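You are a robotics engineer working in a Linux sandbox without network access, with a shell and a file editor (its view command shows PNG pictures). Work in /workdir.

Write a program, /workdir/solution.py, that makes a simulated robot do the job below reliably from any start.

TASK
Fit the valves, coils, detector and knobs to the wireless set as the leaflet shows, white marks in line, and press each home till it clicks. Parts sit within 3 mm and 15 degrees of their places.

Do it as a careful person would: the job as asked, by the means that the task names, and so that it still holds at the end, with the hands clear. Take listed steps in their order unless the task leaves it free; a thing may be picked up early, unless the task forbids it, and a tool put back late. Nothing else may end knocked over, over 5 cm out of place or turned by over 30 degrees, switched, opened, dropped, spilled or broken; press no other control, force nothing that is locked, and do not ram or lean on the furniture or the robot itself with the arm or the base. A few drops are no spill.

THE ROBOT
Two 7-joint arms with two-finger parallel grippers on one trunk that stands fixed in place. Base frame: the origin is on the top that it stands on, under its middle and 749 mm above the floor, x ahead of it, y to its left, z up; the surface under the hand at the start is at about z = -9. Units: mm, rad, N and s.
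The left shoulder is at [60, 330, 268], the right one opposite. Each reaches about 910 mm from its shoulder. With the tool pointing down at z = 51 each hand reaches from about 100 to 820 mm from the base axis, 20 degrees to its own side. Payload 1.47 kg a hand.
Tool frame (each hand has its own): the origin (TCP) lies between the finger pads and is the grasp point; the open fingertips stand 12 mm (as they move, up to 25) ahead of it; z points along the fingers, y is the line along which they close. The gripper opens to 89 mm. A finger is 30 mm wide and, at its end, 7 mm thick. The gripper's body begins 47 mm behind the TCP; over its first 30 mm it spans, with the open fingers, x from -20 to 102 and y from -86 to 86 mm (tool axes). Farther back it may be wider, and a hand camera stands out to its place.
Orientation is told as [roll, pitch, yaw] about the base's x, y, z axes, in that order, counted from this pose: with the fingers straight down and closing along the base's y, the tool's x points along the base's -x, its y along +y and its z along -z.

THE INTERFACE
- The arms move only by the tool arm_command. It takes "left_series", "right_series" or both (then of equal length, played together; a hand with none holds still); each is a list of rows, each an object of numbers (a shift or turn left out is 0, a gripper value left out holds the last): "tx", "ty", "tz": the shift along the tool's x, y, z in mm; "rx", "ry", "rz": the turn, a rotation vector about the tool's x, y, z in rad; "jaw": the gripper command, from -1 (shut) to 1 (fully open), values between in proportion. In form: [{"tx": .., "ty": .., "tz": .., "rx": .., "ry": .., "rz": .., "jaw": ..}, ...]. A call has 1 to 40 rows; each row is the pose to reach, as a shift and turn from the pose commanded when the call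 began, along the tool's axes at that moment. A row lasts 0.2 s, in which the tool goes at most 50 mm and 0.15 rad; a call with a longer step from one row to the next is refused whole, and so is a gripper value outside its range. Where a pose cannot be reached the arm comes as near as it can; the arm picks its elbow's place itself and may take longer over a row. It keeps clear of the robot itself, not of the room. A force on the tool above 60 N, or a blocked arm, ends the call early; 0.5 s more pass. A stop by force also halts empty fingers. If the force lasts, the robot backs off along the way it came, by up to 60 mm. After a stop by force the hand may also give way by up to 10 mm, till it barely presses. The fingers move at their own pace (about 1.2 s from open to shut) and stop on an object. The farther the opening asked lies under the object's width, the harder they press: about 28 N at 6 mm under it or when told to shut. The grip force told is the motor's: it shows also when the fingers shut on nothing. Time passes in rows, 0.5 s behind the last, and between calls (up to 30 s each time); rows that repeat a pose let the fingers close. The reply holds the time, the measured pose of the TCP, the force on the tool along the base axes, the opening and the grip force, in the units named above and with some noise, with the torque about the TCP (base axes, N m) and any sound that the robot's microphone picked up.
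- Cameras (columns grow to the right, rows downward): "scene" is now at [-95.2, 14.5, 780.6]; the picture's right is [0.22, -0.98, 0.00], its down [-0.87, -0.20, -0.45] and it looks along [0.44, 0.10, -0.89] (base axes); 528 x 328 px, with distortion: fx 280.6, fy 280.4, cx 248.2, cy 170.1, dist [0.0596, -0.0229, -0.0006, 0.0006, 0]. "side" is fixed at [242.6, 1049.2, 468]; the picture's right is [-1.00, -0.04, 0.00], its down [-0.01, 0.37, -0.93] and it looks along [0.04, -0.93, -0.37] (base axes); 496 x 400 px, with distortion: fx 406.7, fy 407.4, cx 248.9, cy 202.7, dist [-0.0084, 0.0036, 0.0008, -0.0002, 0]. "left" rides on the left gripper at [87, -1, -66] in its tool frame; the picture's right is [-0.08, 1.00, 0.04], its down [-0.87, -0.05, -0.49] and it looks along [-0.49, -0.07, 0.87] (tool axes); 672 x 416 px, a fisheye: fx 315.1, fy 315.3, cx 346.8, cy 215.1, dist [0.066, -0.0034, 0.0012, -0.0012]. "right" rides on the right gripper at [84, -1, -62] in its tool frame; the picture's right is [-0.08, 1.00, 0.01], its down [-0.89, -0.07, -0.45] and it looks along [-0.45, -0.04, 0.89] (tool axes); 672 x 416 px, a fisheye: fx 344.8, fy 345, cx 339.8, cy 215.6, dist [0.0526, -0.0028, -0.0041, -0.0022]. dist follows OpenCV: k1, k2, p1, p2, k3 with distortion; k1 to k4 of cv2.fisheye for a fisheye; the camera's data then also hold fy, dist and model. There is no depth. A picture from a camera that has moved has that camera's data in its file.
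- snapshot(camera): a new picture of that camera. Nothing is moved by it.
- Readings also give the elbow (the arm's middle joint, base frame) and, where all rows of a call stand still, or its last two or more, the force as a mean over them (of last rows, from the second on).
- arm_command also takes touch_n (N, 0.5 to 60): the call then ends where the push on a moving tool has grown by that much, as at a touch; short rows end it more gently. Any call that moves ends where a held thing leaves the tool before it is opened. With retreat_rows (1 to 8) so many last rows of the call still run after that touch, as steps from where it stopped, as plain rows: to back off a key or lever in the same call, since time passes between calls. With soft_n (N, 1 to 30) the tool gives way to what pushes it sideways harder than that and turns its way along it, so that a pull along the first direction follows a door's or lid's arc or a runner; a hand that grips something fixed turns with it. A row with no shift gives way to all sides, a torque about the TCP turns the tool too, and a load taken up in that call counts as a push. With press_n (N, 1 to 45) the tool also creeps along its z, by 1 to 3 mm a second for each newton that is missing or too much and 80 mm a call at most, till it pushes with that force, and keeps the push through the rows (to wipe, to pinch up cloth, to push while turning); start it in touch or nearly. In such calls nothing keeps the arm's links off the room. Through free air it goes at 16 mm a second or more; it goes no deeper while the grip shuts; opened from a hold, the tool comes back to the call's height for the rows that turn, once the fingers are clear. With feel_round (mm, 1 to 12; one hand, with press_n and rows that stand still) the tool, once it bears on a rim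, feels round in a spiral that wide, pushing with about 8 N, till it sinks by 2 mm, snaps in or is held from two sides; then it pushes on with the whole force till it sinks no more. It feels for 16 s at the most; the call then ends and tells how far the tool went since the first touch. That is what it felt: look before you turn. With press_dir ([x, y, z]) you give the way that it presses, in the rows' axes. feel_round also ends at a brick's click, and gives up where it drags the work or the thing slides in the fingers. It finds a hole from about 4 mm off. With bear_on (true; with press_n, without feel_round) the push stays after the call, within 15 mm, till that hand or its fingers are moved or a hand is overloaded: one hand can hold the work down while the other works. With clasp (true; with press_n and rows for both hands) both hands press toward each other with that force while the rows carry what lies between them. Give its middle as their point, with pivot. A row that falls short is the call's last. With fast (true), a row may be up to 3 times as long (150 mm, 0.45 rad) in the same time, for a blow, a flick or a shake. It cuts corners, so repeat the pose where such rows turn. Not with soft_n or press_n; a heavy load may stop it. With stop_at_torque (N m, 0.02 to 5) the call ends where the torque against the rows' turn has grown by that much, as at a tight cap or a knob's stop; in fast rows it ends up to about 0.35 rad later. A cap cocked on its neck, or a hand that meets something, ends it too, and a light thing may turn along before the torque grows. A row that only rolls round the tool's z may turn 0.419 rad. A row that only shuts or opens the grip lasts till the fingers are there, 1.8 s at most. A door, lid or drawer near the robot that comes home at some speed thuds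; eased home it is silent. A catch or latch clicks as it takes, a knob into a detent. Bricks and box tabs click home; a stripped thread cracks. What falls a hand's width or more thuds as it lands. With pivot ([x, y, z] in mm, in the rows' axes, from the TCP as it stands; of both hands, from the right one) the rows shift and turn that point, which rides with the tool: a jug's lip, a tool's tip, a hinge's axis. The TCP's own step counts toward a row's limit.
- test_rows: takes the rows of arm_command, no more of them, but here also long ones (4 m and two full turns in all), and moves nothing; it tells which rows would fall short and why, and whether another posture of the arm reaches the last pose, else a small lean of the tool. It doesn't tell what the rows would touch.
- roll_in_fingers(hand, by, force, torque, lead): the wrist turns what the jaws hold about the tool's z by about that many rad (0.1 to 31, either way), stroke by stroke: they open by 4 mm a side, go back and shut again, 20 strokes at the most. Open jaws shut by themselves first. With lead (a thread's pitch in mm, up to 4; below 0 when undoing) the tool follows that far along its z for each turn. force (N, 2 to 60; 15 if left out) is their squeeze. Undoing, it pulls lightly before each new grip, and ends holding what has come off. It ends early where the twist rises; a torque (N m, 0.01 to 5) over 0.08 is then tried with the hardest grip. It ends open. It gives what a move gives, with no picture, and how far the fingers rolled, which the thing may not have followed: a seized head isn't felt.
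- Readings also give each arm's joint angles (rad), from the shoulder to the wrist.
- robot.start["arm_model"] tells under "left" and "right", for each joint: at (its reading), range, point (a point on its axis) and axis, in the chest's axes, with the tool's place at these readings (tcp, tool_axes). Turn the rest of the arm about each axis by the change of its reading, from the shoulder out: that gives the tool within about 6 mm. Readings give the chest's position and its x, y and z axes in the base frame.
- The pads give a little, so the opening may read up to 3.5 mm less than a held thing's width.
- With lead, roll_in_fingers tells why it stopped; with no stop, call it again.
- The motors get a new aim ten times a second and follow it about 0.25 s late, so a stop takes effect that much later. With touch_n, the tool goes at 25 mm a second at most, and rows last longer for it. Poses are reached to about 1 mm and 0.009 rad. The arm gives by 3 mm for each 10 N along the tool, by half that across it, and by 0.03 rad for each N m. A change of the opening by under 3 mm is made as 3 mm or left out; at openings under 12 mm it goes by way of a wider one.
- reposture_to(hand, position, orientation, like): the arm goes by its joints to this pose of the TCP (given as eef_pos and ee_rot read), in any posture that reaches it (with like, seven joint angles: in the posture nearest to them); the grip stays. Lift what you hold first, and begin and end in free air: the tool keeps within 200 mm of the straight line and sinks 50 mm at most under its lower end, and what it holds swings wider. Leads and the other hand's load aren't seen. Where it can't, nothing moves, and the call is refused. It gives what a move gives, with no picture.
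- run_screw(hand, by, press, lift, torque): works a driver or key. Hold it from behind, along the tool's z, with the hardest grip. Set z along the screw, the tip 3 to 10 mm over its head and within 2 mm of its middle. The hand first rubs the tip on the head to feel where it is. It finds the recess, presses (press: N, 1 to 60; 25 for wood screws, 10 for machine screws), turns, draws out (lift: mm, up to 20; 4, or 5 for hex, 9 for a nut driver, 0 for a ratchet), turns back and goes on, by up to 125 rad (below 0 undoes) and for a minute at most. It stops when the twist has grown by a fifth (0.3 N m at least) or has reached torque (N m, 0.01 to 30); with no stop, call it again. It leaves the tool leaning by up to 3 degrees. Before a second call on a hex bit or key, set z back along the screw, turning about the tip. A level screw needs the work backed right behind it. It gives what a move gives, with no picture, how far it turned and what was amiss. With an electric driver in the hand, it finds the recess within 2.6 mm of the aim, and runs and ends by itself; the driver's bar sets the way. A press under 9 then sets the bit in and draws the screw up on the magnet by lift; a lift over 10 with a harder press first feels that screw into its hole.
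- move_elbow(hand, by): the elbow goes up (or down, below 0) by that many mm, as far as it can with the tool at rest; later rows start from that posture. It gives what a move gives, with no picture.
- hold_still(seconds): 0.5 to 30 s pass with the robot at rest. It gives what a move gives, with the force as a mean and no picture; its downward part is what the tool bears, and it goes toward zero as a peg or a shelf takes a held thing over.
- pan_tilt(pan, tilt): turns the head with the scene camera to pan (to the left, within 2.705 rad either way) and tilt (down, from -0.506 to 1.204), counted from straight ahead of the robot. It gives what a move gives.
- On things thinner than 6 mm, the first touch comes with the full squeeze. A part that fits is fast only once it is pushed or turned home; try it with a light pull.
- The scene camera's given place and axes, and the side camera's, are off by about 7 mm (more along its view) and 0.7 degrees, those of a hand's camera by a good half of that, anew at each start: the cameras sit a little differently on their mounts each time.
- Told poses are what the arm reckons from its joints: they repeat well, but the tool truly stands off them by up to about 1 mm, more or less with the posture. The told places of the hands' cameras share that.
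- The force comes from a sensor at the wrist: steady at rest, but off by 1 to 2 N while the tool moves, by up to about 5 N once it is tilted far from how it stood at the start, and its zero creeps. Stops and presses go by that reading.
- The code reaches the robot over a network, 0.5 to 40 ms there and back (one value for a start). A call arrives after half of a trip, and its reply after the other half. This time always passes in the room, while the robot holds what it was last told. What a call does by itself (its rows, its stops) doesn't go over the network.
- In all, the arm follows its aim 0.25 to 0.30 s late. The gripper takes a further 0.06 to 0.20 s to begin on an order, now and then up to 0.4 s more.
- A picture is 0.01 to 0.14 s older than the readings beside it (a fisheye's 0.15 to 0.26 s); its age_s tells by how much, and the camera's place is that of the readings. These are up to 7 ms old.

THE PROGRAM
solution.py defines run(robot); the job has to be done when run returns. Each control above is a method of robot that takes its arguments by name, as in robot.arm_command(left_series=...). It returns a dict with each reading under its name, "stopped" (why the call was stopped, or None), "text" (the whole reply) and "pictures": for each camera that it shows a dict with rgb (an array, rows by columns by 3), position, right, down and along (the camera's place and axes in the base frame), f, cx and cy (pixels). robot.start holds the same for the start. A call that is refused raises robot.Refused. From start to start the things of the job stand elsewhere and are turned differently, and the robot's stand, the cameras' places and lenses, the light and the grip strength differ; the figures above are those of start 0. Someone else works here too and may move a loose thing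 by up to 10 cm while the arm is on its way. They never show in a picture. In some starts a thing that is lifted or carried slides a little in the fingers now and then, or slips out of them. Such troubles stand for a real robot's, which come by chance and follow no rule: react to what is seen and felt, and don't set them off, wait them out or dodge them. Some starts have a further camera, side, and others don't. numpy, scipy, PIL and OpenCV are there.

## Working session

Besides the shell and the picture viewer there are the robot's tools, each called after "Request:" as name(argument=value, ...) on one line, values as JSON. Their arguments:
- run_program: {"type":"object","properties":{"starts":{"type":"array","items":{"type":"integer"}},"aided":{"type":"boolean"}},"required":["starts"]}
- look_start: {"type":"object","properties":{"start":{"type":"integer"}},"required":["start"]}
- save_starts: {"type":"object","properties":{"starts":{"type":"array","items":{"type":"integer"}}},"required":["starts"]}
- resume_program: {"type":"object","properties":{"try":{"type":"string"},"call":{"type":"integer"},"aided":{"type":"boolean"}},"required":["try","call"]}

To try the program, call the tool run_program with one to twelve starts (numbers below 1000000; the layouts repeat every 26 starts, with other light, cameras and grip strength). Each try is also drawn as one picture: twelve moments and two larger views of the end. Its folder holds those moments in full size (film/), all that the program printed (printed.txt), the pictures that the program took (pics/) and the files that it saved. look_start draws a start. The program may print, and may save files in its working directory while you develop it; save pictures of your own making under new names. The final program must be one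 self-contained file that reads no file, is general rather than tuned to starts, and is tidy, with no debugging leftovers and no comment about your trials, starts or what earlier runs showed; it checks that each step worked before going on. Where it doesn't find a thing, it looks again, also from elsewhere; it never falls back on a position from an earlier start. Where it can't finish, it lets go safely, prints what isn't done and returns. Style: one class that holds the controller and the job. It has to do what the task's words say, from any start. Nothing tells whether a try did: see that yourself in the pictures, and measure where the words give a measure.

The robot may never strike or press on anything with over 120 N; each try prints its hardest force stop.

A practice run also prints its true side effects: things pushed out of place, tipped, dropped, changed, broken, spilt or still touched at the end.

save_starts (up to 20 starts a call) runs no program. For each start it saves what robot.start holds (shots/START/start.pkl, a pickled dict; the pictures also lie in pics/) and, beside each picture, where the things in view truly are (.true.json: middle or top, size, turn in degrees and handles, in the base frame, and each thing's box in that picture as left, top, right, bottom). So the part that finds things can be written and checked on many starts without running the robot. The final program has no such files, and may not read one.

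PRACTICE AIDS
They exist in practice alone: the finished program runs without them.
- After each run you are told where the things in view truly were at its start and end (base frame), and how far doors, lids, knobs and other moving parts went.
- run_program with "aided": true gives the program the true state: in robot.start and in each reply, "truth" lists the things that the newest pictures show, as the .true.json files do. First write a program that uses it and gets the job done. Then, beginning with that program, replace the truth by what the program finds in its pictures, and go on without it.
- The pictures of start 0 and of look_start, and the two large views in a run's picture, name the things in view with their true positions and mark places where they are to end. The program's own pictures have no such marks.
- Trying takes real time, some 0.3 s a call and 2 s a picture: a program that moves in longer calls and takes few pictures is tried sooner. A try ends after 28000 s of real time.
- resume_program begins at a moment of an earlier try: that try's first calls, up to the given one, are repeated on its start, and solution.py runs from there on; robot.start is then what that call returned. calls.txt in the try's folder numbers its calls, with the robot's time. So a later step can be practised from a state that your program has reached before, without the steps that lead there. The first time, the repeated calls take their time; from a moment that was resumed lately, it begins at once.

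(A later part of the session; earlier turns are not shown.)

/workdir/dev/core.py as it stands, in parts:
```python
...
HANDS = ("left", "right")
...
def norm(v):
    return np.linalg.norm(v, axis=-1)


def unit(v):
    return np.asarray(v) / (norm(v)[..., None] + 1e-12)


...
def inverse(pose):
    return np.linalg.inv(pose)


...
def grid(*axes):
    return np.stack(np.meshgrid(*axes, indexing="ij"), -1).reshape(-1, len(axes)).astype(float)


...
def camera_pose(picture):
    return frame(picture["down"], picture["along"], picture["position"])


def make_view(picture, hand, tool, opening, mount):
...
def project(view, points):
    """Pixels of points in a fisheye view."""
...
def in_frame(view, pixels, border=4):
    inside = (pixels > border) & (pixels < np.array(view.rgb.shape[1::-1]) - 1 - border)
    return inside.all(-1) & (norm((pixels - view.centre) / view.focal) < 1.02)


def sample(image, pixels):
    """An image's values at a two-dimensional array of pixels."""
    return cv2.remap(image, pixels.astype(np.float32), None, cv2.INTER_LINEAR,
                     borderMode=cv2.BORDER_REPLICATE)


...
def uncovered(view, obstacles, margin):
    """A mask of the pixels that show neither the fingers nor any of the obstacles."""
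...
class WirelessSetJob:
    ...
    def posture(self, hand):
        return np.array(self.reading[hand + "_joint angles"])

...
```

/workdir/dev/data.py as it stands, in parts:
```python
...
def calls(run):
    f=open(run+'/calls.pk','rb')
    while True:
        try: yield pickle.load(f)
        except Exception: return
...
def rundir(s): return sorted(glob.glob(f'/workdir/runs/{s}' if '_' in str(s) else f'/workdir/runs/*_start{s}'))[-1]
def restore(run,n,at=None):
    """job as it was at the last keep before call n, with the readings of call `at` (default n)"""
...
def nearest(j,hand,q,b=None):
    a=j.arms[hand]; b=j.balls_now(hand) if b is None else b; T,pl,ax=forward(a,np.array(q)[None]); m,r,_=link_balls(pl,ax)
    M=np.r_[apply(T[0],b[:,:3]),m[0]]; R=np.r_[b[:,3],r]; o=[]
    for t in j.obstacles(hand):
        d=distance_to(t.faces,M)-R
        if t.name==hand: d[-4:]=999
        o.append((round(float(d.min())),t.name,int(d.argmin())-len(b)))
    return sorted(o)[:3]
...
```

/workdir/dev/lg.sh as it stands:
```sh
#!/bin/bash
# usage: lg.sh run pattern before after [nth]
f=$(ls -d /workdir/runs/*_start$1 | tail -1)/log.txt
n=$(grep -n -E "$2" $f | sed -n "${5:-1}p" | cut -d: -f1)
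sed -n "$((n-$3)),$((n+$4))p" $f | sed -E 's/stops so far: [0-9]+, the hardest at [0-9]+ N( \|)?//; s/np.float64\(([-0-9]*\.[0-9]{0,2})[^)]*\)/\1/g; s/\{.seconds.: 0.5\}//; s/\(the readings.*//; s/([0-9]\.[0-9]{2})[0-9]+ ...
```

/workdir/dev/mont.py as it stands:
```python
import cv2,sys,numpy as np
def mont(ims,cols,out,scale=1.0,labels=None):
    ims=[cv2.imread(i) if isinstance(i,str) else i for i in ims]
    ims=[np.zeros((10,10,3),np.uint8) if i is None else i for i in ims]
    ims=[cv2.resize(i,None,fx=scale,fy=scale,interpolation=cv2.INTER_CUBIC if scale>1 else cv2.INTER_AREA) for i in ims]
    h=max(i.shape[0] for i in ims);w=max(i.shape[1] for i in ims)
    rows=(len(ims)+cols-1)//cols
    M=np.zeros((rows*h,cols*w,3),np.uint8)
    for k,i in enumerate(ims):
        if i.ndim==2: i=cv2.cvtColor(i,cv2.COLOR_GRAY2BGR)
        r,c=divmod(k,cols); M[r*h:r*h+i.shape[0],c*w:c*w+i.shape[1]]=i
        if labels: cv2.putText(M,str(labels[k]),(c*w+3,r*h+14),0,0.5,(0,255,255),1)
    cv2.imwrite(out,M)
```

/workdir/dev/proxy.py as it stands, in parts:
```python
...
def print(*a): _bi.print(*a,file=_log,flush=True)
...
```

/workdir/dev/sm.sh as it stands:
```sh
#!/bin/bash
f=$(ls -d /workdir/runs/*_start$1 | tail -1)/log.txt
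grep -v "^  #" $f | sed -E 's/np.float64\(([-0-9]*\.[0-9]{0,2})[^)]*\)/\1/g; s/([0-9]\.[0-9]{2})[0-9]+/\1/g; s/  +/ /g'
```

```bash
cd /workdir/dev; W=420 ./lg.sh 297 "passed its limit" 22 4; grep "passed its limit" ../runs/024_start297/log.txt; cat > tmp.py <<'E'
from data import *
for i,(n,kw,r) in enumerate(calls(rundir('024_start297'))):
    if 250<=i<=260 and 'right_joint angles' in r: print(i,n,r['right_joint angles'],r['right_ee_rot'],r['right_moment'])
    if i==258: print(kw)
j,p=restore('024_start297',257); print(nearest(j,'right',j.posture('right')))
E
OMP_NUM_THREADS=1 python3 tmp.py
```

```text
  #245 next_step/take/look r t385.7 p[855.3, -245.5, 81.4] F[0.1, 0.2, -0.2] w37.6 g26.8  
  #246 next_step/take/look snap right
in hand 0.88  1.13
grip [ 0.08 -0.16  0.07] [-0.01  0.    0.01] OFF [-0.29  0.25  0.22] yaw 0.2 tilt 90
GOAL crystal detector True 1.8 [508.93  95.41  73.28]
  #247 <genexpr>/swing/swing r t387.9 p[651.5, 41.3, 162.8] F[0.0, 0.0, -0.2] w37.6 g27.2  
  #248 travel/<genexpr>/swing r t389.8 p[489.4, 101.1, 294.7] F[-0.2, 0.3, 0.1] w37.6 g27.5  
  #249 travel/move/follow r t391.3 p[490.5, 100.8, 175.2] F[-0.1, 0.2, 0.3] w37.6 g27.4  
  #250 next_step/deliver/look r t392.3 p[490.4, 100.5, 175.3] F[0.0, 0.1, 0.2] w37.6 g27.7  
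  #251 next_step/deliver/look snap right
in hand 0.86  1.11
grip [-0.12  0.01 -0.11] [-0.01  0.    0.01] OFF [-0.05 -0.2   0.59] yaw -0.2 tilt 1
deck 0.72 [ 0.65  0.6  -0.01]
  #252 insert/move/follow r t394.9 p[490.6, 101.9, 130.6] F[-0.1, 0.1, 0.3] w37.6 g27.6 {'touch_n': 7} 
  #253 deliver/insert/look r t395.9 p[490.6, 102.0, 130.9] F[-0.1, 0.1, 0.4] w37.6 g27.3  
  #254 deliver/insert/look snap right
in hand 0.81  1.06
grip [-0.02 -0.08 -0.02] [-0.  0.  0.] OFF [-0.3  -0.26 -0.03] yaw -0.3 tilt 0
deck 0.70 [ 0.1  -0.19 -0.  ]
  #255 line_up/move/follow r t397.2 p[492.3, 102.5, 123.6] F[0.1, 0.0, 0.2] w37.6 g27.6  
  #256 line_up/move/follow r t398.2 p[491.1, 102.6, 123.3] F[0.2, 0.1, 0.2] w37.6 g27.7  
  #257 line_up/move/follow r t399.2 p[491.0, 101.3, 123.5] F[0.0, 0.0, 0.3] w37.6 g27.6  
  #258 feel_in/move/follow r t401.7 p[485.6, 107.0, 119.1] F[-3.6, 4.0, 2.9] w37.6 g27.6 {'touch_n': 5}  stopped in row 7 (right hand): the force on the tool passed its limit at 60 N 
probe [0. 0.] 0.4
  #259 rise/move/follow r t402.7 p[486.2, 104.9, 123.4] F[-1.0, 2.5, 1.2] w37.6 g27.3  
  #260 line_up/move/follow r t403.9 p[491.0, 99.8, 123.7] F[-1.5, 1.1, 2.6] w37.6 g27.5  
  #261 line_up/move/follow r t404.8 p[491.0, 100.2, 123.8] F[-1.0, -1.3, 3.5] w37.6 g27.5  
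  #258 feel_in/move/follow r t401.7 p[485.6, 107.0, 119.1] F[-3.6, 4.0, 2.9] w37.6 g27.6 {'touch_n': 5} stops so far: 1, the hardest at 60 N | stopped in row 7 (right hand): the force on the tool passed its limit at 60 N (the readings are from after the stop); the commanded pose is now the measured one
250 hold_still [1.049, 0.396, -0.113, 1.798, -0.728, 0.867, -1.447] [0.004, -0.615, -0.286] [0.01, 0.04, 0.01]
252 arm_command [1.051, 0.475, -0.12, 1.806, -0.763, 0.808, -1.363] [0.001, -0.614, -0.305] [0.0, 0.02, 0.01]
253 hold_still [1.051, 0.473, -0.12, 1.808, -0.763, 0.808, -1.363] [0.001, -0.614, -0.305] [0.0, 0.03, 0.01]
255 arm_command [1.045, 0.49, -0.12, 1.803, -0.766, 0.798, -1.363] [-0.002, -0.611, -0.3] [0.02, 0.03, 0.02]
256 arm_command [1.047, 0.489, -0.119, 1.805, -0.766, 0.798, -1.36] [-0.002, -0.611, -0.3] [0.0, 0.06, 0.01]
257 arm_command [1.044, 0.482, -0.12, 1.817, -0.77, 0.784, -1.354] [0.01, -0.607, -0.306] [0.03, 0.03, 0.02]
258 arm_command [1.052, 0.497, -0.113, 1.803, -0.764, 0.799, -1.342] [0.005, -0.606, -0.309] [0.02, 0.16, -0.36]
{'right_series': [{'tx': 0.7941214201461548, 'ty': 0.11645427422382681, 'tz': 1.1897703308815721, 'rx': 0.0008805175382987993, 'ry': -0.0005441563573131504, 'rz': -0.00033227783612255527}, {'tx': 1.5882428402924234, 'ty': 0.23290854844768205, 'tz': 2.3795406617631727, 'rx': 0.0017610350765976306, 'ry': -0.0010883127146262175, 'rz': -0.0006645556722451755}, {'tx': 2.382364260438578, 'ty': 0.34936282267150887, 'tz': 3.569310992644745, 'rx': 0.002641552614896447, 'ry': -0.0016324690719393307, 'rz': -0.0009968335083677467}, {'tx': 3.17648568058479, 'ty': 0.4658170968953641, 'tz': 4.759081323526345, 'rx': 0.0035220701531952325, 'ry': -0.0021766254292524146, 'rz': -0.0013291113444903538}, {'tx': 3.9706071007310584, 'ty': 0.5822713711191909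, 'tz': 5.9488516544079175, 'rx': 0.004402587691494068, 'ry': -0.0027207817865655117, 'rz': -0.0016613891806129696}, {'tx': 4.764728520877156, 'ty': 0.6987256453430746, 'tz': 7.138621985289518, 'rx': 0.005283105229792878, 'ry': -0.0032649381438786267, 'rz': -0.0019936670167355597}, {'tx': 5.558849941023425, 'ty': 0.815179919566873, 'tz': 8.32839231617109, 'rx': 0.006163622768091694, 'ry': -0.0038090945011916566, 'rz': -0.0023259448528581647}], 'touch_n': 5}
259 arm_command [1.049, 0.483, -0.113, 1.813, -0.768, 0.796, -1.351] [0.005, -0.607, -0.302] [0.09, 0.0, 0.01]
260 arm_command [1.04, 0.48, -0.117, 1.819, -0.771, 0.789, -1.358] [0.003, -0.609, -0.3] [0.07, 0.03, 0.04]
[(21, 'set', -57), (29, 'set', -22), (33, 'set', -69)]
```

View /workdir/runs/024_start297/film.png

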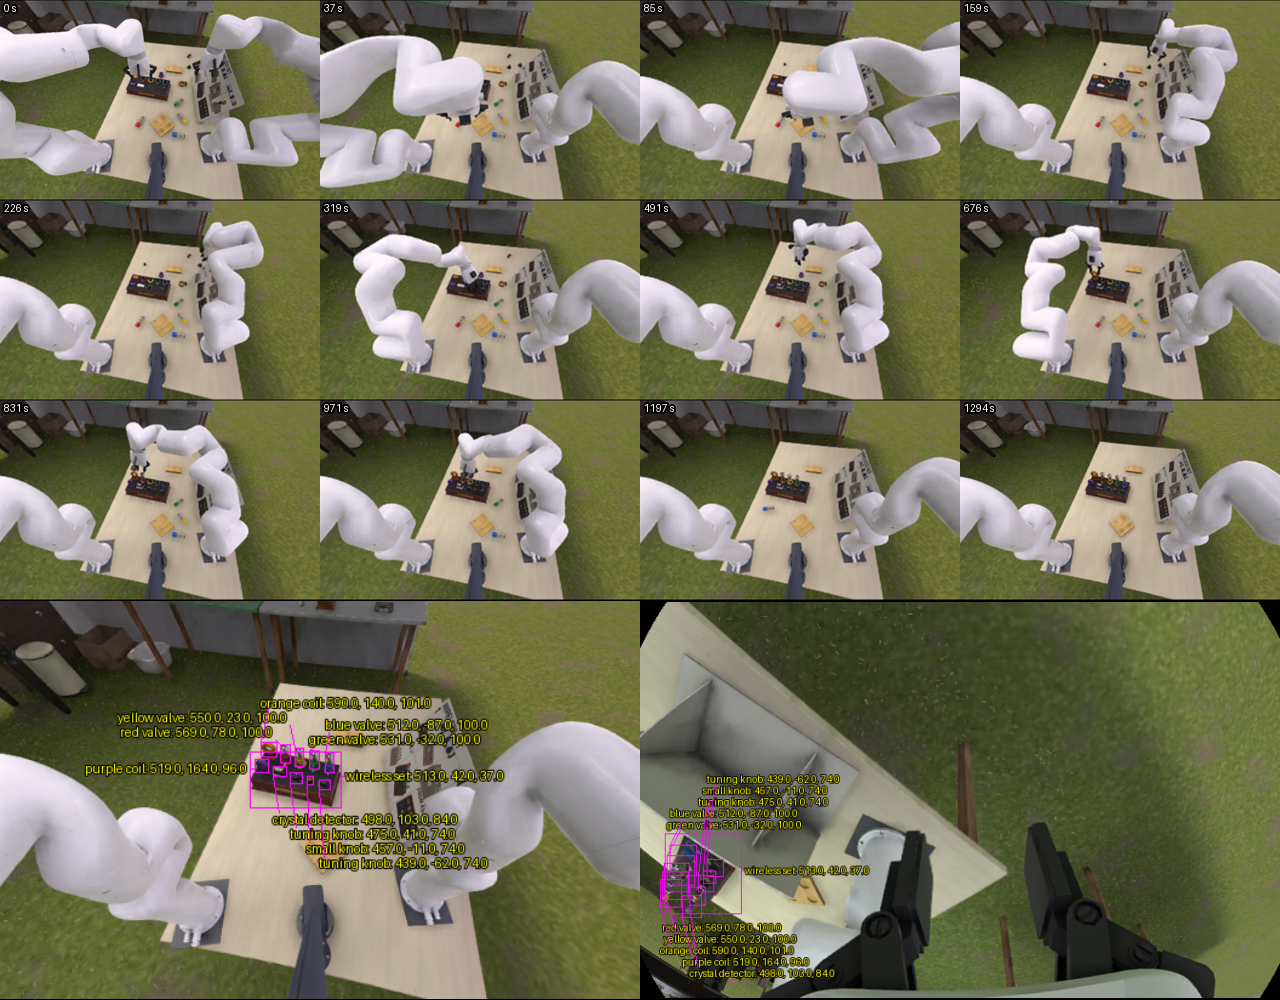

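```bash
cd /workdir/dev; ./sm.sh 288 | grep -E "orange coil" | cut -c1-160; ./sm.sh 298 | grep -B22 -A8 "mark is not" | grep -v both | cut -c1-130; ls ../runs | head -12; cat > tmp.py <<'E'
from data import *
best=[]
for run in '024_start297','024_start298','024_start291':
    j,p=restore(run,400); L=[o for o in j.furniture if o.name=='leaflet'][0].points
    a,b,c=L[0],L[4],L[1]
    g=grid(np.linspace(1,0,660),np.linspace(0,1,780)).reshape(660,780,2); P=a+g[...,1:]*(b-a)+g[...,:1]*(c-a)
    acc=np.zeros((660,780,3)); W=np.zeros((660,780))
    for i,(nm,kw,r) in enumerate(calls(rundir(run))):
        if isinstance(r,dict) and 'left_eef_pos' in r: last=r
        if nm=='snapshot' and kw['camera'] in HANDS:
            h=kw['camera']; q=dict(r['pictures'][h]); q['rgb']=cv2.imdecode(q['rgb'],1)
            v=make_view(q,h,camera_pose(q)@inverse(j.told_mount[h]),last[h+'_gripper_width'],j.mount[h]); u=project(v,P)
            d=v.camera[:3,3]-P; w=in_frame(v,u)*sample(uncovered(v,[],9),u)*(unit(d)@unit(np.cross(b-a,c-a)))/norm(d)**2
            m=w>W; acc[m]=sample(np.float32(q['rgb']),u)[m]; W[m]=w[m]
    best.append((W.mean(),acc))
best.sort(key=lambda b:-b[0])
cv2.imwrite('../v/a.png',np.hstack([b[1] for b in best[:2]])[...,::-1])
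E
OMP_NUM_THREADS=1 python3 tmp.py
```

```text
spot orange coil [(0.7, 1, -0.02), (0.47, 1, -0.02), (0.0, 43, 1.0)]
drag orange coil [-39. 216. 0.] [ 0. -0. -1.]
spot orange coil [(-0.01, 155, 0.92)]
spot orange coil [(0.42, 269, -0.02), (0.04, 148, 1.0), (0.01, 192, 0.88)]
spot orange coil [(0.76, 1, -0.02), (0.5, 1, -0.02), (0.01, 46, 1.0)]
drag orange coil [ -4. 220. 0.] [-0.29 -0.17 -0.94]
spot orange coil [(0.78, 1, -0.02), (0.49, 1, -0.02), (-0.06, 115, 1.0)]
PLAN orange coil left True 2.8 (25, 1.5) [404.46 528.92 7.12] [316.06 298.06 74.34]
GOAL orange coil True 1.3 [316.06 298.06 74.34]
PRESS orange coil [-3.71 -0.36 9.39] 1.17
mark 258.0 0.0
confirm 0.76 (1.00, 0.02)
mark 298.0 -0.01
confirm 0.68 (0.37, 0.06)
mark 296.0 -0.01
confirm 0.83 (1.10, 0.03)
mark 298.0 -0.01
confirm 0.75 (1.47, 0.05)
mark 254.00 0.13
confirm 0.68 (1.08, 0.00)
mark 244.0 0.13
confirm 0.68 (0.17, 0.06)
mark 249.99 0.10
confirm 0.67 (0.25, 0.03)
TROUBLE green valve its white mark is not to be seen
spot green valve [(0.46, 1, 1.0), (0.45, 1, 1.0), (0.1, 34, 0.05)]
located OFF [-0.77 -1.74 -0.41] yaw 101.6 tilt 0
mark 91.99 0.0
confirm 0.72 (0.83, 0.10)
mark 88.0 0.0
confirm 0.85 (1.43, 0.08)
003_start15
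004_start15
005_start15
007_start15
008_start10
008_start3
009_start104
009_start105
009_start106
009_start108
009_start109
009_start110[ WARN:0@33.093] global loadsave.cpp:1063 imwrite_ Unsupported depth image for selected encoder is fallbacked to CV_8U.
```

View /workdir/v/a.png

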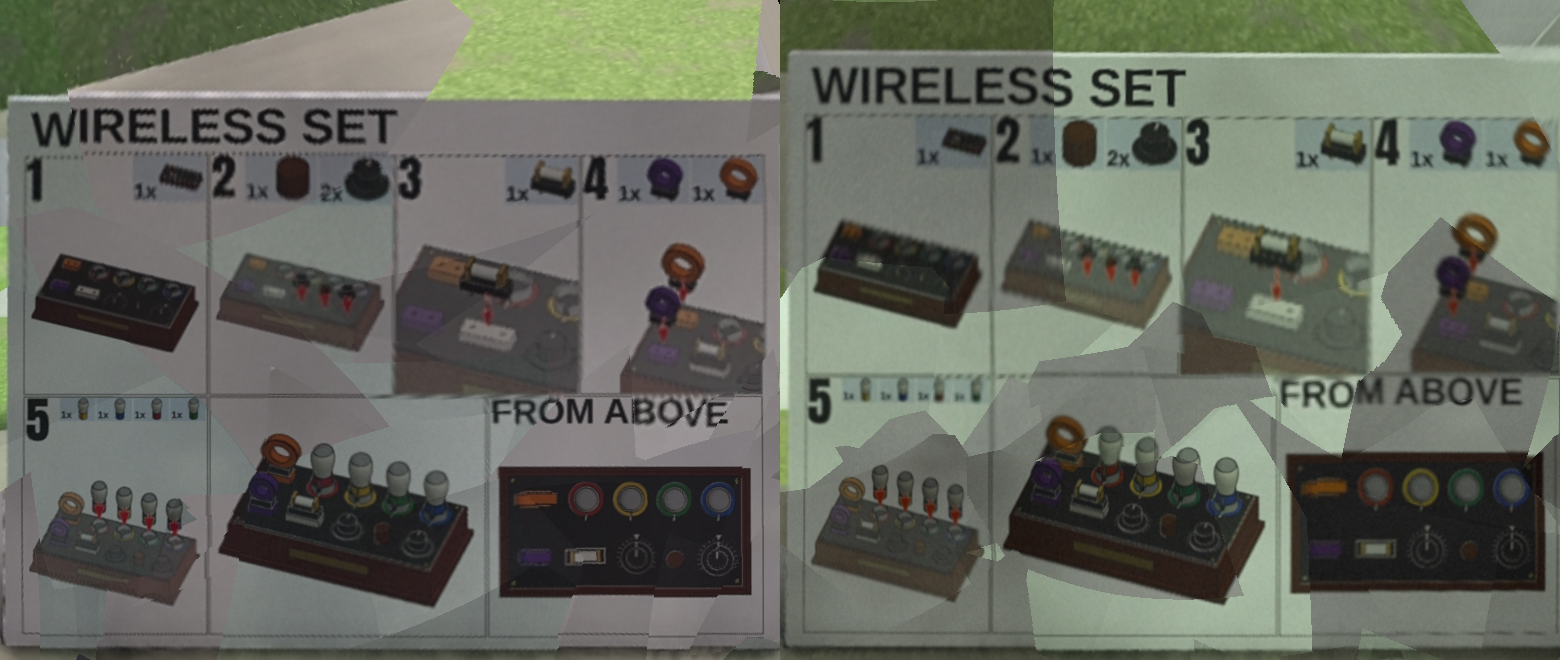

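```bash
cd /workdir; cat dev/build.py; wc -l src/*.py
```

```text
import sys,glob
core=''.join(open(f).read() for f in sorted(glob.glob('/workdir/src/*.py')))
open('/workdir/dev/core.py','w').write(core)
if len(sys.argv)>1:
    if sys.argv[1]=='final': out=''.join(l for l in core.splitlines(True) if not l.rstrip().endswith('# DEV'))
    else: out=core+''.join('\n'+open('/workdir/dev/'+f).read() for f in sys.argv[1:])
    open('/workdir/solution.py','w').write(out)
   130 src/a_geometry.py
   203 src/b1_things.py
   407 src/b2_vision.py
   154 src/c_arm.py
     9 src/d_const.py
   291 src/e_motion.py
   300 src/f_look.py
   142 src/g_plan.py
   300 src/h_job.py
  1936 total
```

```bash
cd /workdir; cat src/a_geometry.py src/b1_things.py
```

```text
"""Fits the knobs, the detector, the coils and the valves to the wireless set.

The hand cameras survey the table and are calibrated on the set's deck. Each part is
found by fitting its outline, taken with a grip from which it can be turned upright,
measured again in the fingers above its socket, and pressed home till it clicks.
Lengths are in mm, angles in rad; a pose is a 4 x 4 matrix.
"""
import itertools
from types import SimpleNamespace as Record

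import cv2
import numpy as np
from scipy.spatial import ConvexHull, cKDTree
from scipy.spatial.transform import Rotation

HANDS = ("left", "right")
SIDE = {"left": 1, "right": -1}
OTHER = {"left": "right", "right": "left"}
X, Y, Z = np.eye(3)
FINGERS_DOWN = np.diag([-1.0, 1.0, -1.0, 1.0])
FULL_OPENING = 88.8
deg = np.radians


# ---------------------------------------------------------------- geometry

def norm(v):
    return np.linalg.norm(v, axis=-1)


def unit(v):
    return np.asarray(v) / (norm(v)[..., None] + 1e-12)


def shift(v):
    """Pose (or poses) of a pure translation."""
    v = np.asarray(v, float)
    pose = np.tile(np.eye(4), v.shape[:-1] + (1, 1))
    pose[..., :3, 3] = v
    return pose


def turn(vector, about=(0, 0, 0)):
    """Pose (or poses) of a rotation vector's turn about a point."""
    rotation = Rotation.from_rotvec(vector).as_matrix()
    pose = shift(about - rotation @ about)
    pose[..., :3, :3] = rotation
    return pose


def frame(y, z, origin):
    """Pose with the given z axis and a y axis as near to y as can be."""
    z = unit(z)
    x = unit(np.cross(y, z))
    pose = shift(np.broadcast_to(origin, x.shape))
    pose[..., :3, :3] = np.stack(np.broadcast_arrays(x, np.cross(z, x), z), -1)
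    return pose


def inverse(pose):
    return np.linalg.inv(pose)


def apply(pose, points):
    """Points (n x 3) or one point, moved by a pose or by each of many."""
    points = np.asarray(points, float)
    if points.ndim == 1:
        return pose[..., :3, :3] @ points + pose[..., :3, 3]
    return points @ np.swapaxes(pose[..., :3, :3], -1, -2) + pose[..., None, :3, 3]


def rotation_of(pose):
    return Rotation.from_matrix(pose[..., :3, :3]).as_rotvec()


def apart(a, b, at=(0, 0, 0)):
    """Distance (of the point at) and angle between two poses."""
    return norm(apply(a, at) - apply(b, at)), norm(rotation_of(inverse(a) @ b))


def circle(count):
    return np.arange(count) * 2 * np.pi / count


def heading(angle):
    return np.stack([np.cos(angle), np.sin(angle), 0 * angle], -1)


def grid(*axes):
    return np.stack(np.meshgrid(*axes, indexing="ij"), -1).reshape(-1, len(axes)).astype(float)


def box(middle, size, bevel=0.0):
    corners = grid(*[(-0.5, 0.5)] * 3)
    cuts = 2 * bevel * (1 - np.eye(3)) if bevel else np.zeros((1, 3))
    return np.concatenate([corners * (size - cut) + middle for cut in cuts])


def lathe(profile, at=(0, 0, 0), axis=2, sides=32):
    """Corners of a body of revolution with a profile of (radius, height) pairs."""
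    rings = [heading(circle(sides)) * radius + Z * height for radius, height in profile]
    return np.roll(np.concatenate(rings), axis - 2, axis=1) + at


def faces_of(points):
    """Outward planes (normal, offset) of the convex body round some points."""
    return np.unique(ConvexHull(points).equations.round(4), axis=0)


def roll_pitch_yaw(pose):
    yaw = np.arctan2(pose[1, 0], pose[0, 0])
    rest = turn(-yaw * Z) @ pose
    return np.r_[np.arctan2(-rest[1, 2], rest[1, 1]), np.arctan2(-rest[2, 0], rest[0, 0]), yaw]


def distance_to(faces, points):
    """Distance of points from a convex body: never too large, negative inside."""
    return (points @ faces[:, :-1].T + faces[:, -1]).max(-1)


def hidden_by(faces, eye, points):
    """Which points a convex body hides from the eye."""
    rays = points - eye
    slope = rays @ faces[:, :3].T
    cross = -(faces[:, :3] @ eye + faces[:, 3]) / np.where(abs(slope) < 1e-9, 1e-9, slope)
    enter = np.where(slope < -1e-9, cross, 0).max(1)
    leave = np.where(slope < -1e-9, np.inf, cross).min(1)
    return (enter < leave) & (enter < 1 - 0.4 / norm(rays))


# ---------------------------------------------------------------- the things, at nominal size

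# Lightness, red over green and yellow over blue, as logarithms against the table top.
TONE_AXES = np.float32([[0.3, 0.3, 0.3], [0.9, -0.9, 0], [0.5, 0.5, -1]])
TONES = {"white": (0.4, 0, -0.1), "black": (-0.82, 0, -0.1), "deck": (-0.55, 0, -0.12),
         "red": (-0.5, 0.85, 0.4), "yellow": (-0.25, 0.1, 1.15), "green": (-0.5, -0.7, -0.05),
         "blue": (-0.38, -0.35, -0.92), "orange": (-0.35, 0.45, 0.62), "purple": (-0.5, 0.24, -0.55),
         "brown": (-0.52, 0.27, 0.24), "wood": (-0.07, 0.15, 0.3), "brass": (-0.25, 0.15, 0.55),
         "glass": (-0.18, 0, 0), "mirror": (-0.3, 0, -0.05), "metal": (-0.35, -0.02, -0.1),
         "tube": (-0.08, 0, -0.1), "hole": (-0.7, 0, 0)}
VALVE_SOCKETS = {"red": (-56, 44, 0), "yellow": (6, 44, 0), "green": (68, 44, 0), "blue": (130, 44, 0)}
PLUG_SOCKETS = {"white": (-56, -36, 12.7), "purple": (-125, -36, 12.7), "orange": (-125, 44, 12.7)}
DIALS = (14, -38, 0), (130, -38, 0)
SMALL_SHAFT = (72, -38, 0)
COIL_RADII = {"purple": 23, "orange": 29}
DECK_HEIGHT = 66.8


def solid(material, points, edged=True, hides=True):
    """A convex piece of a thing: edged if its outline shows, hides if it covers what is behind."""
    return Record(material=material, points=points, edged=edged,
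                  faces=faces_of(points) if hides else None)


def mark(material, points):
    return solid(material, points, hides=False)


def scaled(model, scale):
    return [solid(piece.material, piece.points * scale, piece.edged, piece.faces is not None)
            for piece in model]


def set_model():
    """The set, from the middle of its deck, with y towards the row of valves."""
    model = [solid("deck", box((0, 0, -0.3), (336, 166, 0.2)), edged=False, hides=False)]
    for colour, at in VALVE_SOCKETS.items():
        model += [mark(colour, lathe([(24.5, 0.2)], at)),
                  solid("black", lathe([(18, 0), (18, 16.2)], at, sides=16), edged=False),
                  mark("white", lathe([(18.5, 16.7)], at)), mark("black", lathe([(15.4, 16.8)], at)),
                  mark("white", box(at - 23.2 * Y + 0.4 * Z, (2.6, 13.9, 0)))]
    for colour, at in PLUG_SOCKETS.items():
        pin = 16 if colour == "white" else 9
        model.append(solid(colour, box(at - 6.35 * Z, (2 * pin + 22, 22, 12.7), 0.5)))
        model += [mark("black", lathe([(2.25, 0.05)], at + x * X, sides=12)) for x in (-pin, pin)]
    for at in DIALS:
        model.append(mark("white", np.array([(0, 23.45, 0), (-4.3, 32.2, 0), (4.3, 32.2, 0)]) + at))
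        model += [mark("white", apply(turn(deg(angle) * Z), box(26 * Y, (1.2, 4.3, 0))) + at)
                  for angle in range(-120, 121, 15) if angle]
    return model


def pins(half_span):
    return [solid("brass", lathe([(2, 0), (2, -10), (1.2, -12)], x * X, sides=12))
            for x in (-half_span, half_span)]


def tuning_knob_model():
    return [solid("black", lathe([(22, 0), (22, 3), (20.5, 4.6), (14, 5.7)])),
            solid("black", lathe([(13.6, 5.5), (13.6, 23), (12.8, 24)])),
            mark("white", box((0, 6, 24.2), (2.6, 9.5, 0))),
            mark("white", box((0, 18.2, 5.6), (2.6, 8.1, 0)))]


def small_knob_model():
    return [solid("brown", lathe([(12, 0), (12, 21.4), (8, 23.4)]))]


def detector_model():
    posts = [solid("brass", box((x, 0, 23.5), (5, 16, 19), 0.8)) for x in (-17.5, 17.5)]
    tube = solid("tube", lathe([(7, -15), (7, 15)], 24 * Z, axis=0, sides=12), edged=False)
    return [solid("black", box(7 * Z, (50, 18, 14), 0.8)), tube] + posts + pins(16)


def coil_model(colour, radius):
    middle, half = (radius + 12) * Z, 6 + radius / 15
    ring = [(radius - 0.6, -half), (radius, 1 - half), (radius, half - 1), (radius - 0.6, half)]
    holes = [mark("hole", lathe([(radius - 12, 1.01 * y)], middle, axis=1)) for y in (-half, half)]
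    return [solid(colour, lathe(ring, middle, axis=1)),
            solid("black", box(7 * Z, (34, 18, 14), 0.8))] + holes + pins(9)


def valve_model(colour):
    bulb = [(13.3, 30), (17.5, 54), (18, 60), (17.8, 66), (15.6, 73), (13, 77), (8, 81), (2, 83)]
    return [solid(colour, lathe([(13.3, 0), (14.8, 1.5), (14.8, 30)])),
            solid("mirror", lathe(bulb[4:], sides=24), edged=False),
            solid("metal", lathe([(6.8, 43), (6.8, 69)], sides=12)),
            mark("glass", lathe(bulb, sides=24))]


def resting(hull, tilt, turns, height=0.0):
    """Poses in which a thing rests at a height, so tilted, with its middle over the origin."""
    tipped = turn(deg(tilt) * X)
    points = apply(tipped, hull)
    foot = np.r_[(points.min(0) + points.max(0))[:2] / 2, points[:, 2].min() - height]
    return turn(np.outer(turns, Z)) @ shift(-foot) @ tipped


def make_thing(name, model, scale, rests, **more):
    model = scaled(model, scale)
    points = np.concatenate([piece.points for piece in model])
    outward = unit(grid(*[(-1, -0.4, 0, 0.4, 1)] * 3))
    hull = points[np.unique((points @ outward.T).argmax(0))]
    return Record(name=name, model=model, hull=hull, middle=(hull.min(0) + hull.max(0)) / 2,
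                  rests=[resting(hull, *rest) for rest in rests], pose=None, **more)


def stands(thing):
    return thing.pose[2, 2] > 0.9


def times_missed(part, place):
    """How often the fingers have failed to take a part at a place."""
    return sum(norm(place - at) < 15 for at in part.missed_at)


def make_blocks(scale):
    turns = circle(30) / 2
    return [make_thing("valve block", [solid("wood", box(0, (125, 130, 12)))], scale, [(0, turns)]),
            make_thing("coil block", [solid("wood", box(0, (150, 80, 20)))], scale,
                       [(0, turns), (90, turns)])]


def grips_for(model, width, waist, sides, leans, bites, twists=(0,)):
    """Tool poses in a part's frame that grip its waist, and a cost for how poor a grip each is."""
    lean, twist, bite, slide = grid(deg(leans), deg(twists), bites, (-10, -5, 0, 5, 10)).T[..., None]
    tip = tip_ahead(width)
    poses = (shift(waist * Z) @ turn(twist * Y) @ turn(lean * X) @ frame(X, -Z, 0)
             @ shift(slide * X + (bite - tip) * Z))
    pads = grid(np.linspace(-15, 15, 7), (-width / 2 - 2, width / 2 + 2), tip - np.arange(0, 30, 5))
    palm = grid((-18, 0, 18), (-20, 0, 20), [-45])
    points = apply(poses, np.r_[pads, palm])
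    bodies = [faces_of(piece.points) for piece in model if np.ptp(piece.points, axis=0).min() > 0]
    free = np.all([distance_to(faces, points).min(1) > 1.5 for faces in bodies], 0)
    cost = 0.004 * slide ** 2 + 0.03 * (max(bites) - bite) ** 2 + abs(twist)
    poses = turn(np.outer(circle(sides), Z))[:, None] @ poses[free]
    return Record(width=width, waist=waist, poses=poses.reshape(-1, 4, 4), cost=np.tile(cost[free, 0], sides))


def squaring(grips):
    """For each grip the turn about the part's axis that brings it to the upper side of the lying part."""
    closing = grips[:, :3, 1] * np.where(grips[:, 2:3, 0] > 0, -1, 1)
    return turn(np.outer(-np.arctan2(closing[:, 1], closing[:, 0]), Z))


def fingertip_poses():
    """Tool poses in which the shut fingertips touch the origin from above."""
    leans = turn(deg(grid((0, -20, 20), (0, -20, 20, -40, 40, -55, 55), [0])))
    poses = (frame(heading(circle(12)), -Z, 0)[:, None] @ leans).reshape(-1, 4, 4)
    return poses @ shift(np.sign(poses[:, 2, :3].round(2)) * (15, 7, tip_ahead(0)))


def probes():
    """Spots round the aim at which to feel for a seat: across and along the line in which the fingers close."""
    spots = grid(range(-4, 5), range(-2, 3)) @ [[1.7, 0], [0.85, 1.5]]
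    return spots[np.argsort(norm(spots * (1, 1.6)), kind="stable")[:21]]


def varied(grips, cost, count=10):
    """Indices of the cheapest grips, no two of them turned alike."""
    order = np.argsort(cost)[:np.isfinite(cost).sum()]
    first = np.unique((20 * grips[order, :3, :3]).round().astype(int), axis=0, return_index=True)[1]
    return order[np.sort(first)[:count]]


def make_parts(scale):
    """The parts in the leaflet's order, each with its seat on the deck and how deep it enters.

    rests are the ways in which a part can lie, and rocks tells from what tilt it settles into
    some of them. A knob has a second kind of grip, for when it lies upside down.
    """
    def part(name, model, rests, seat, entry, *grips, rocks=()):
        kind = name.split()[1]
        thing = make_thing(name, model, scale, rests, kind=kind, seat=shift(scale * np.array(seat)),
                           entry=scale * entry, marked=kind == "valve" or name == "tuning knob",
                           fitted=False, seated=False, astray=False, moves=0, misses=0, missed_at=[],
                           rocks=rocks, trouble="it came loose or was not reached")
        thing.grip_kinds = [grips_for(thing.model, scale * width, scale * waist, *ways)
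                            for width, waist, *ways in grips]
        thing.grips = thing.grip_kinds[0]
        return thing

    def either_way(*angles):
        return np.unique(np.outer((-1, 1), angles))

    upright, upside_down, in_block = (0, [0]), (180, [0]), (0, circle(12) / 2, 8 * scale)
    from_top = 12, either_way(0, 15, 30, 45, 55, 70, 90), (-1, 1, 3, 5, 7)
    from_foot = 12, either_way(125, 135, 145, 155, 179), (-1, 1, 3, 5, 7)
    plug_ways = 2, (-120, -90, -70, -55, -45, -35, -25, 0, 25, 55, 70, 90, 120), (4, 7, 10)
    valve_ways = 24, (-115, -90, -70, -55, -40, -25, 0, 25, 45, 70, 90, 115), (3, 7, 11)
    parts = [part("tuning knob", tuning_knob_model(), [(0, circle(18)), (110, circle(18)), upside_down],
                  at + Z, 13.3, (27, 16, *from_top), (44, 1.5, *from_foot), rocks=[45]) for at in DIALS]
    parts += [part("small knob", small_knob_model(), [upright, (90, circle(6) / 2)],
                   SMALL_SHAFT + Z, 13.3, (24, 14, *from_top), (24, 9, *from_foot), rocks=[25, 110]),
              part("crystal detector", detector_model(), [(90, circle(24)), in_block],
                   PLUG_SOCKETS["white"], 12, (40, 26, *plug_ways))]
    parts += [part(colour + " coil", coil_model(colour, radius), [(91.2, circle(24)), in_block],
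                   PLUG_SOCKETS[colour], 12, (2 * radius, radius + 12, *plug_ways, either_way(0, 25, 50)))
              for colour, radius in COIL_RADII.items()]
    return parts + [part(colour + " valve", valve_model(colour), [(87, circle(24)), upright], at, 16.7,
                         (36, 61, *valve_ways)) for colour, at in VALVE_SOCKETS.items()]
```

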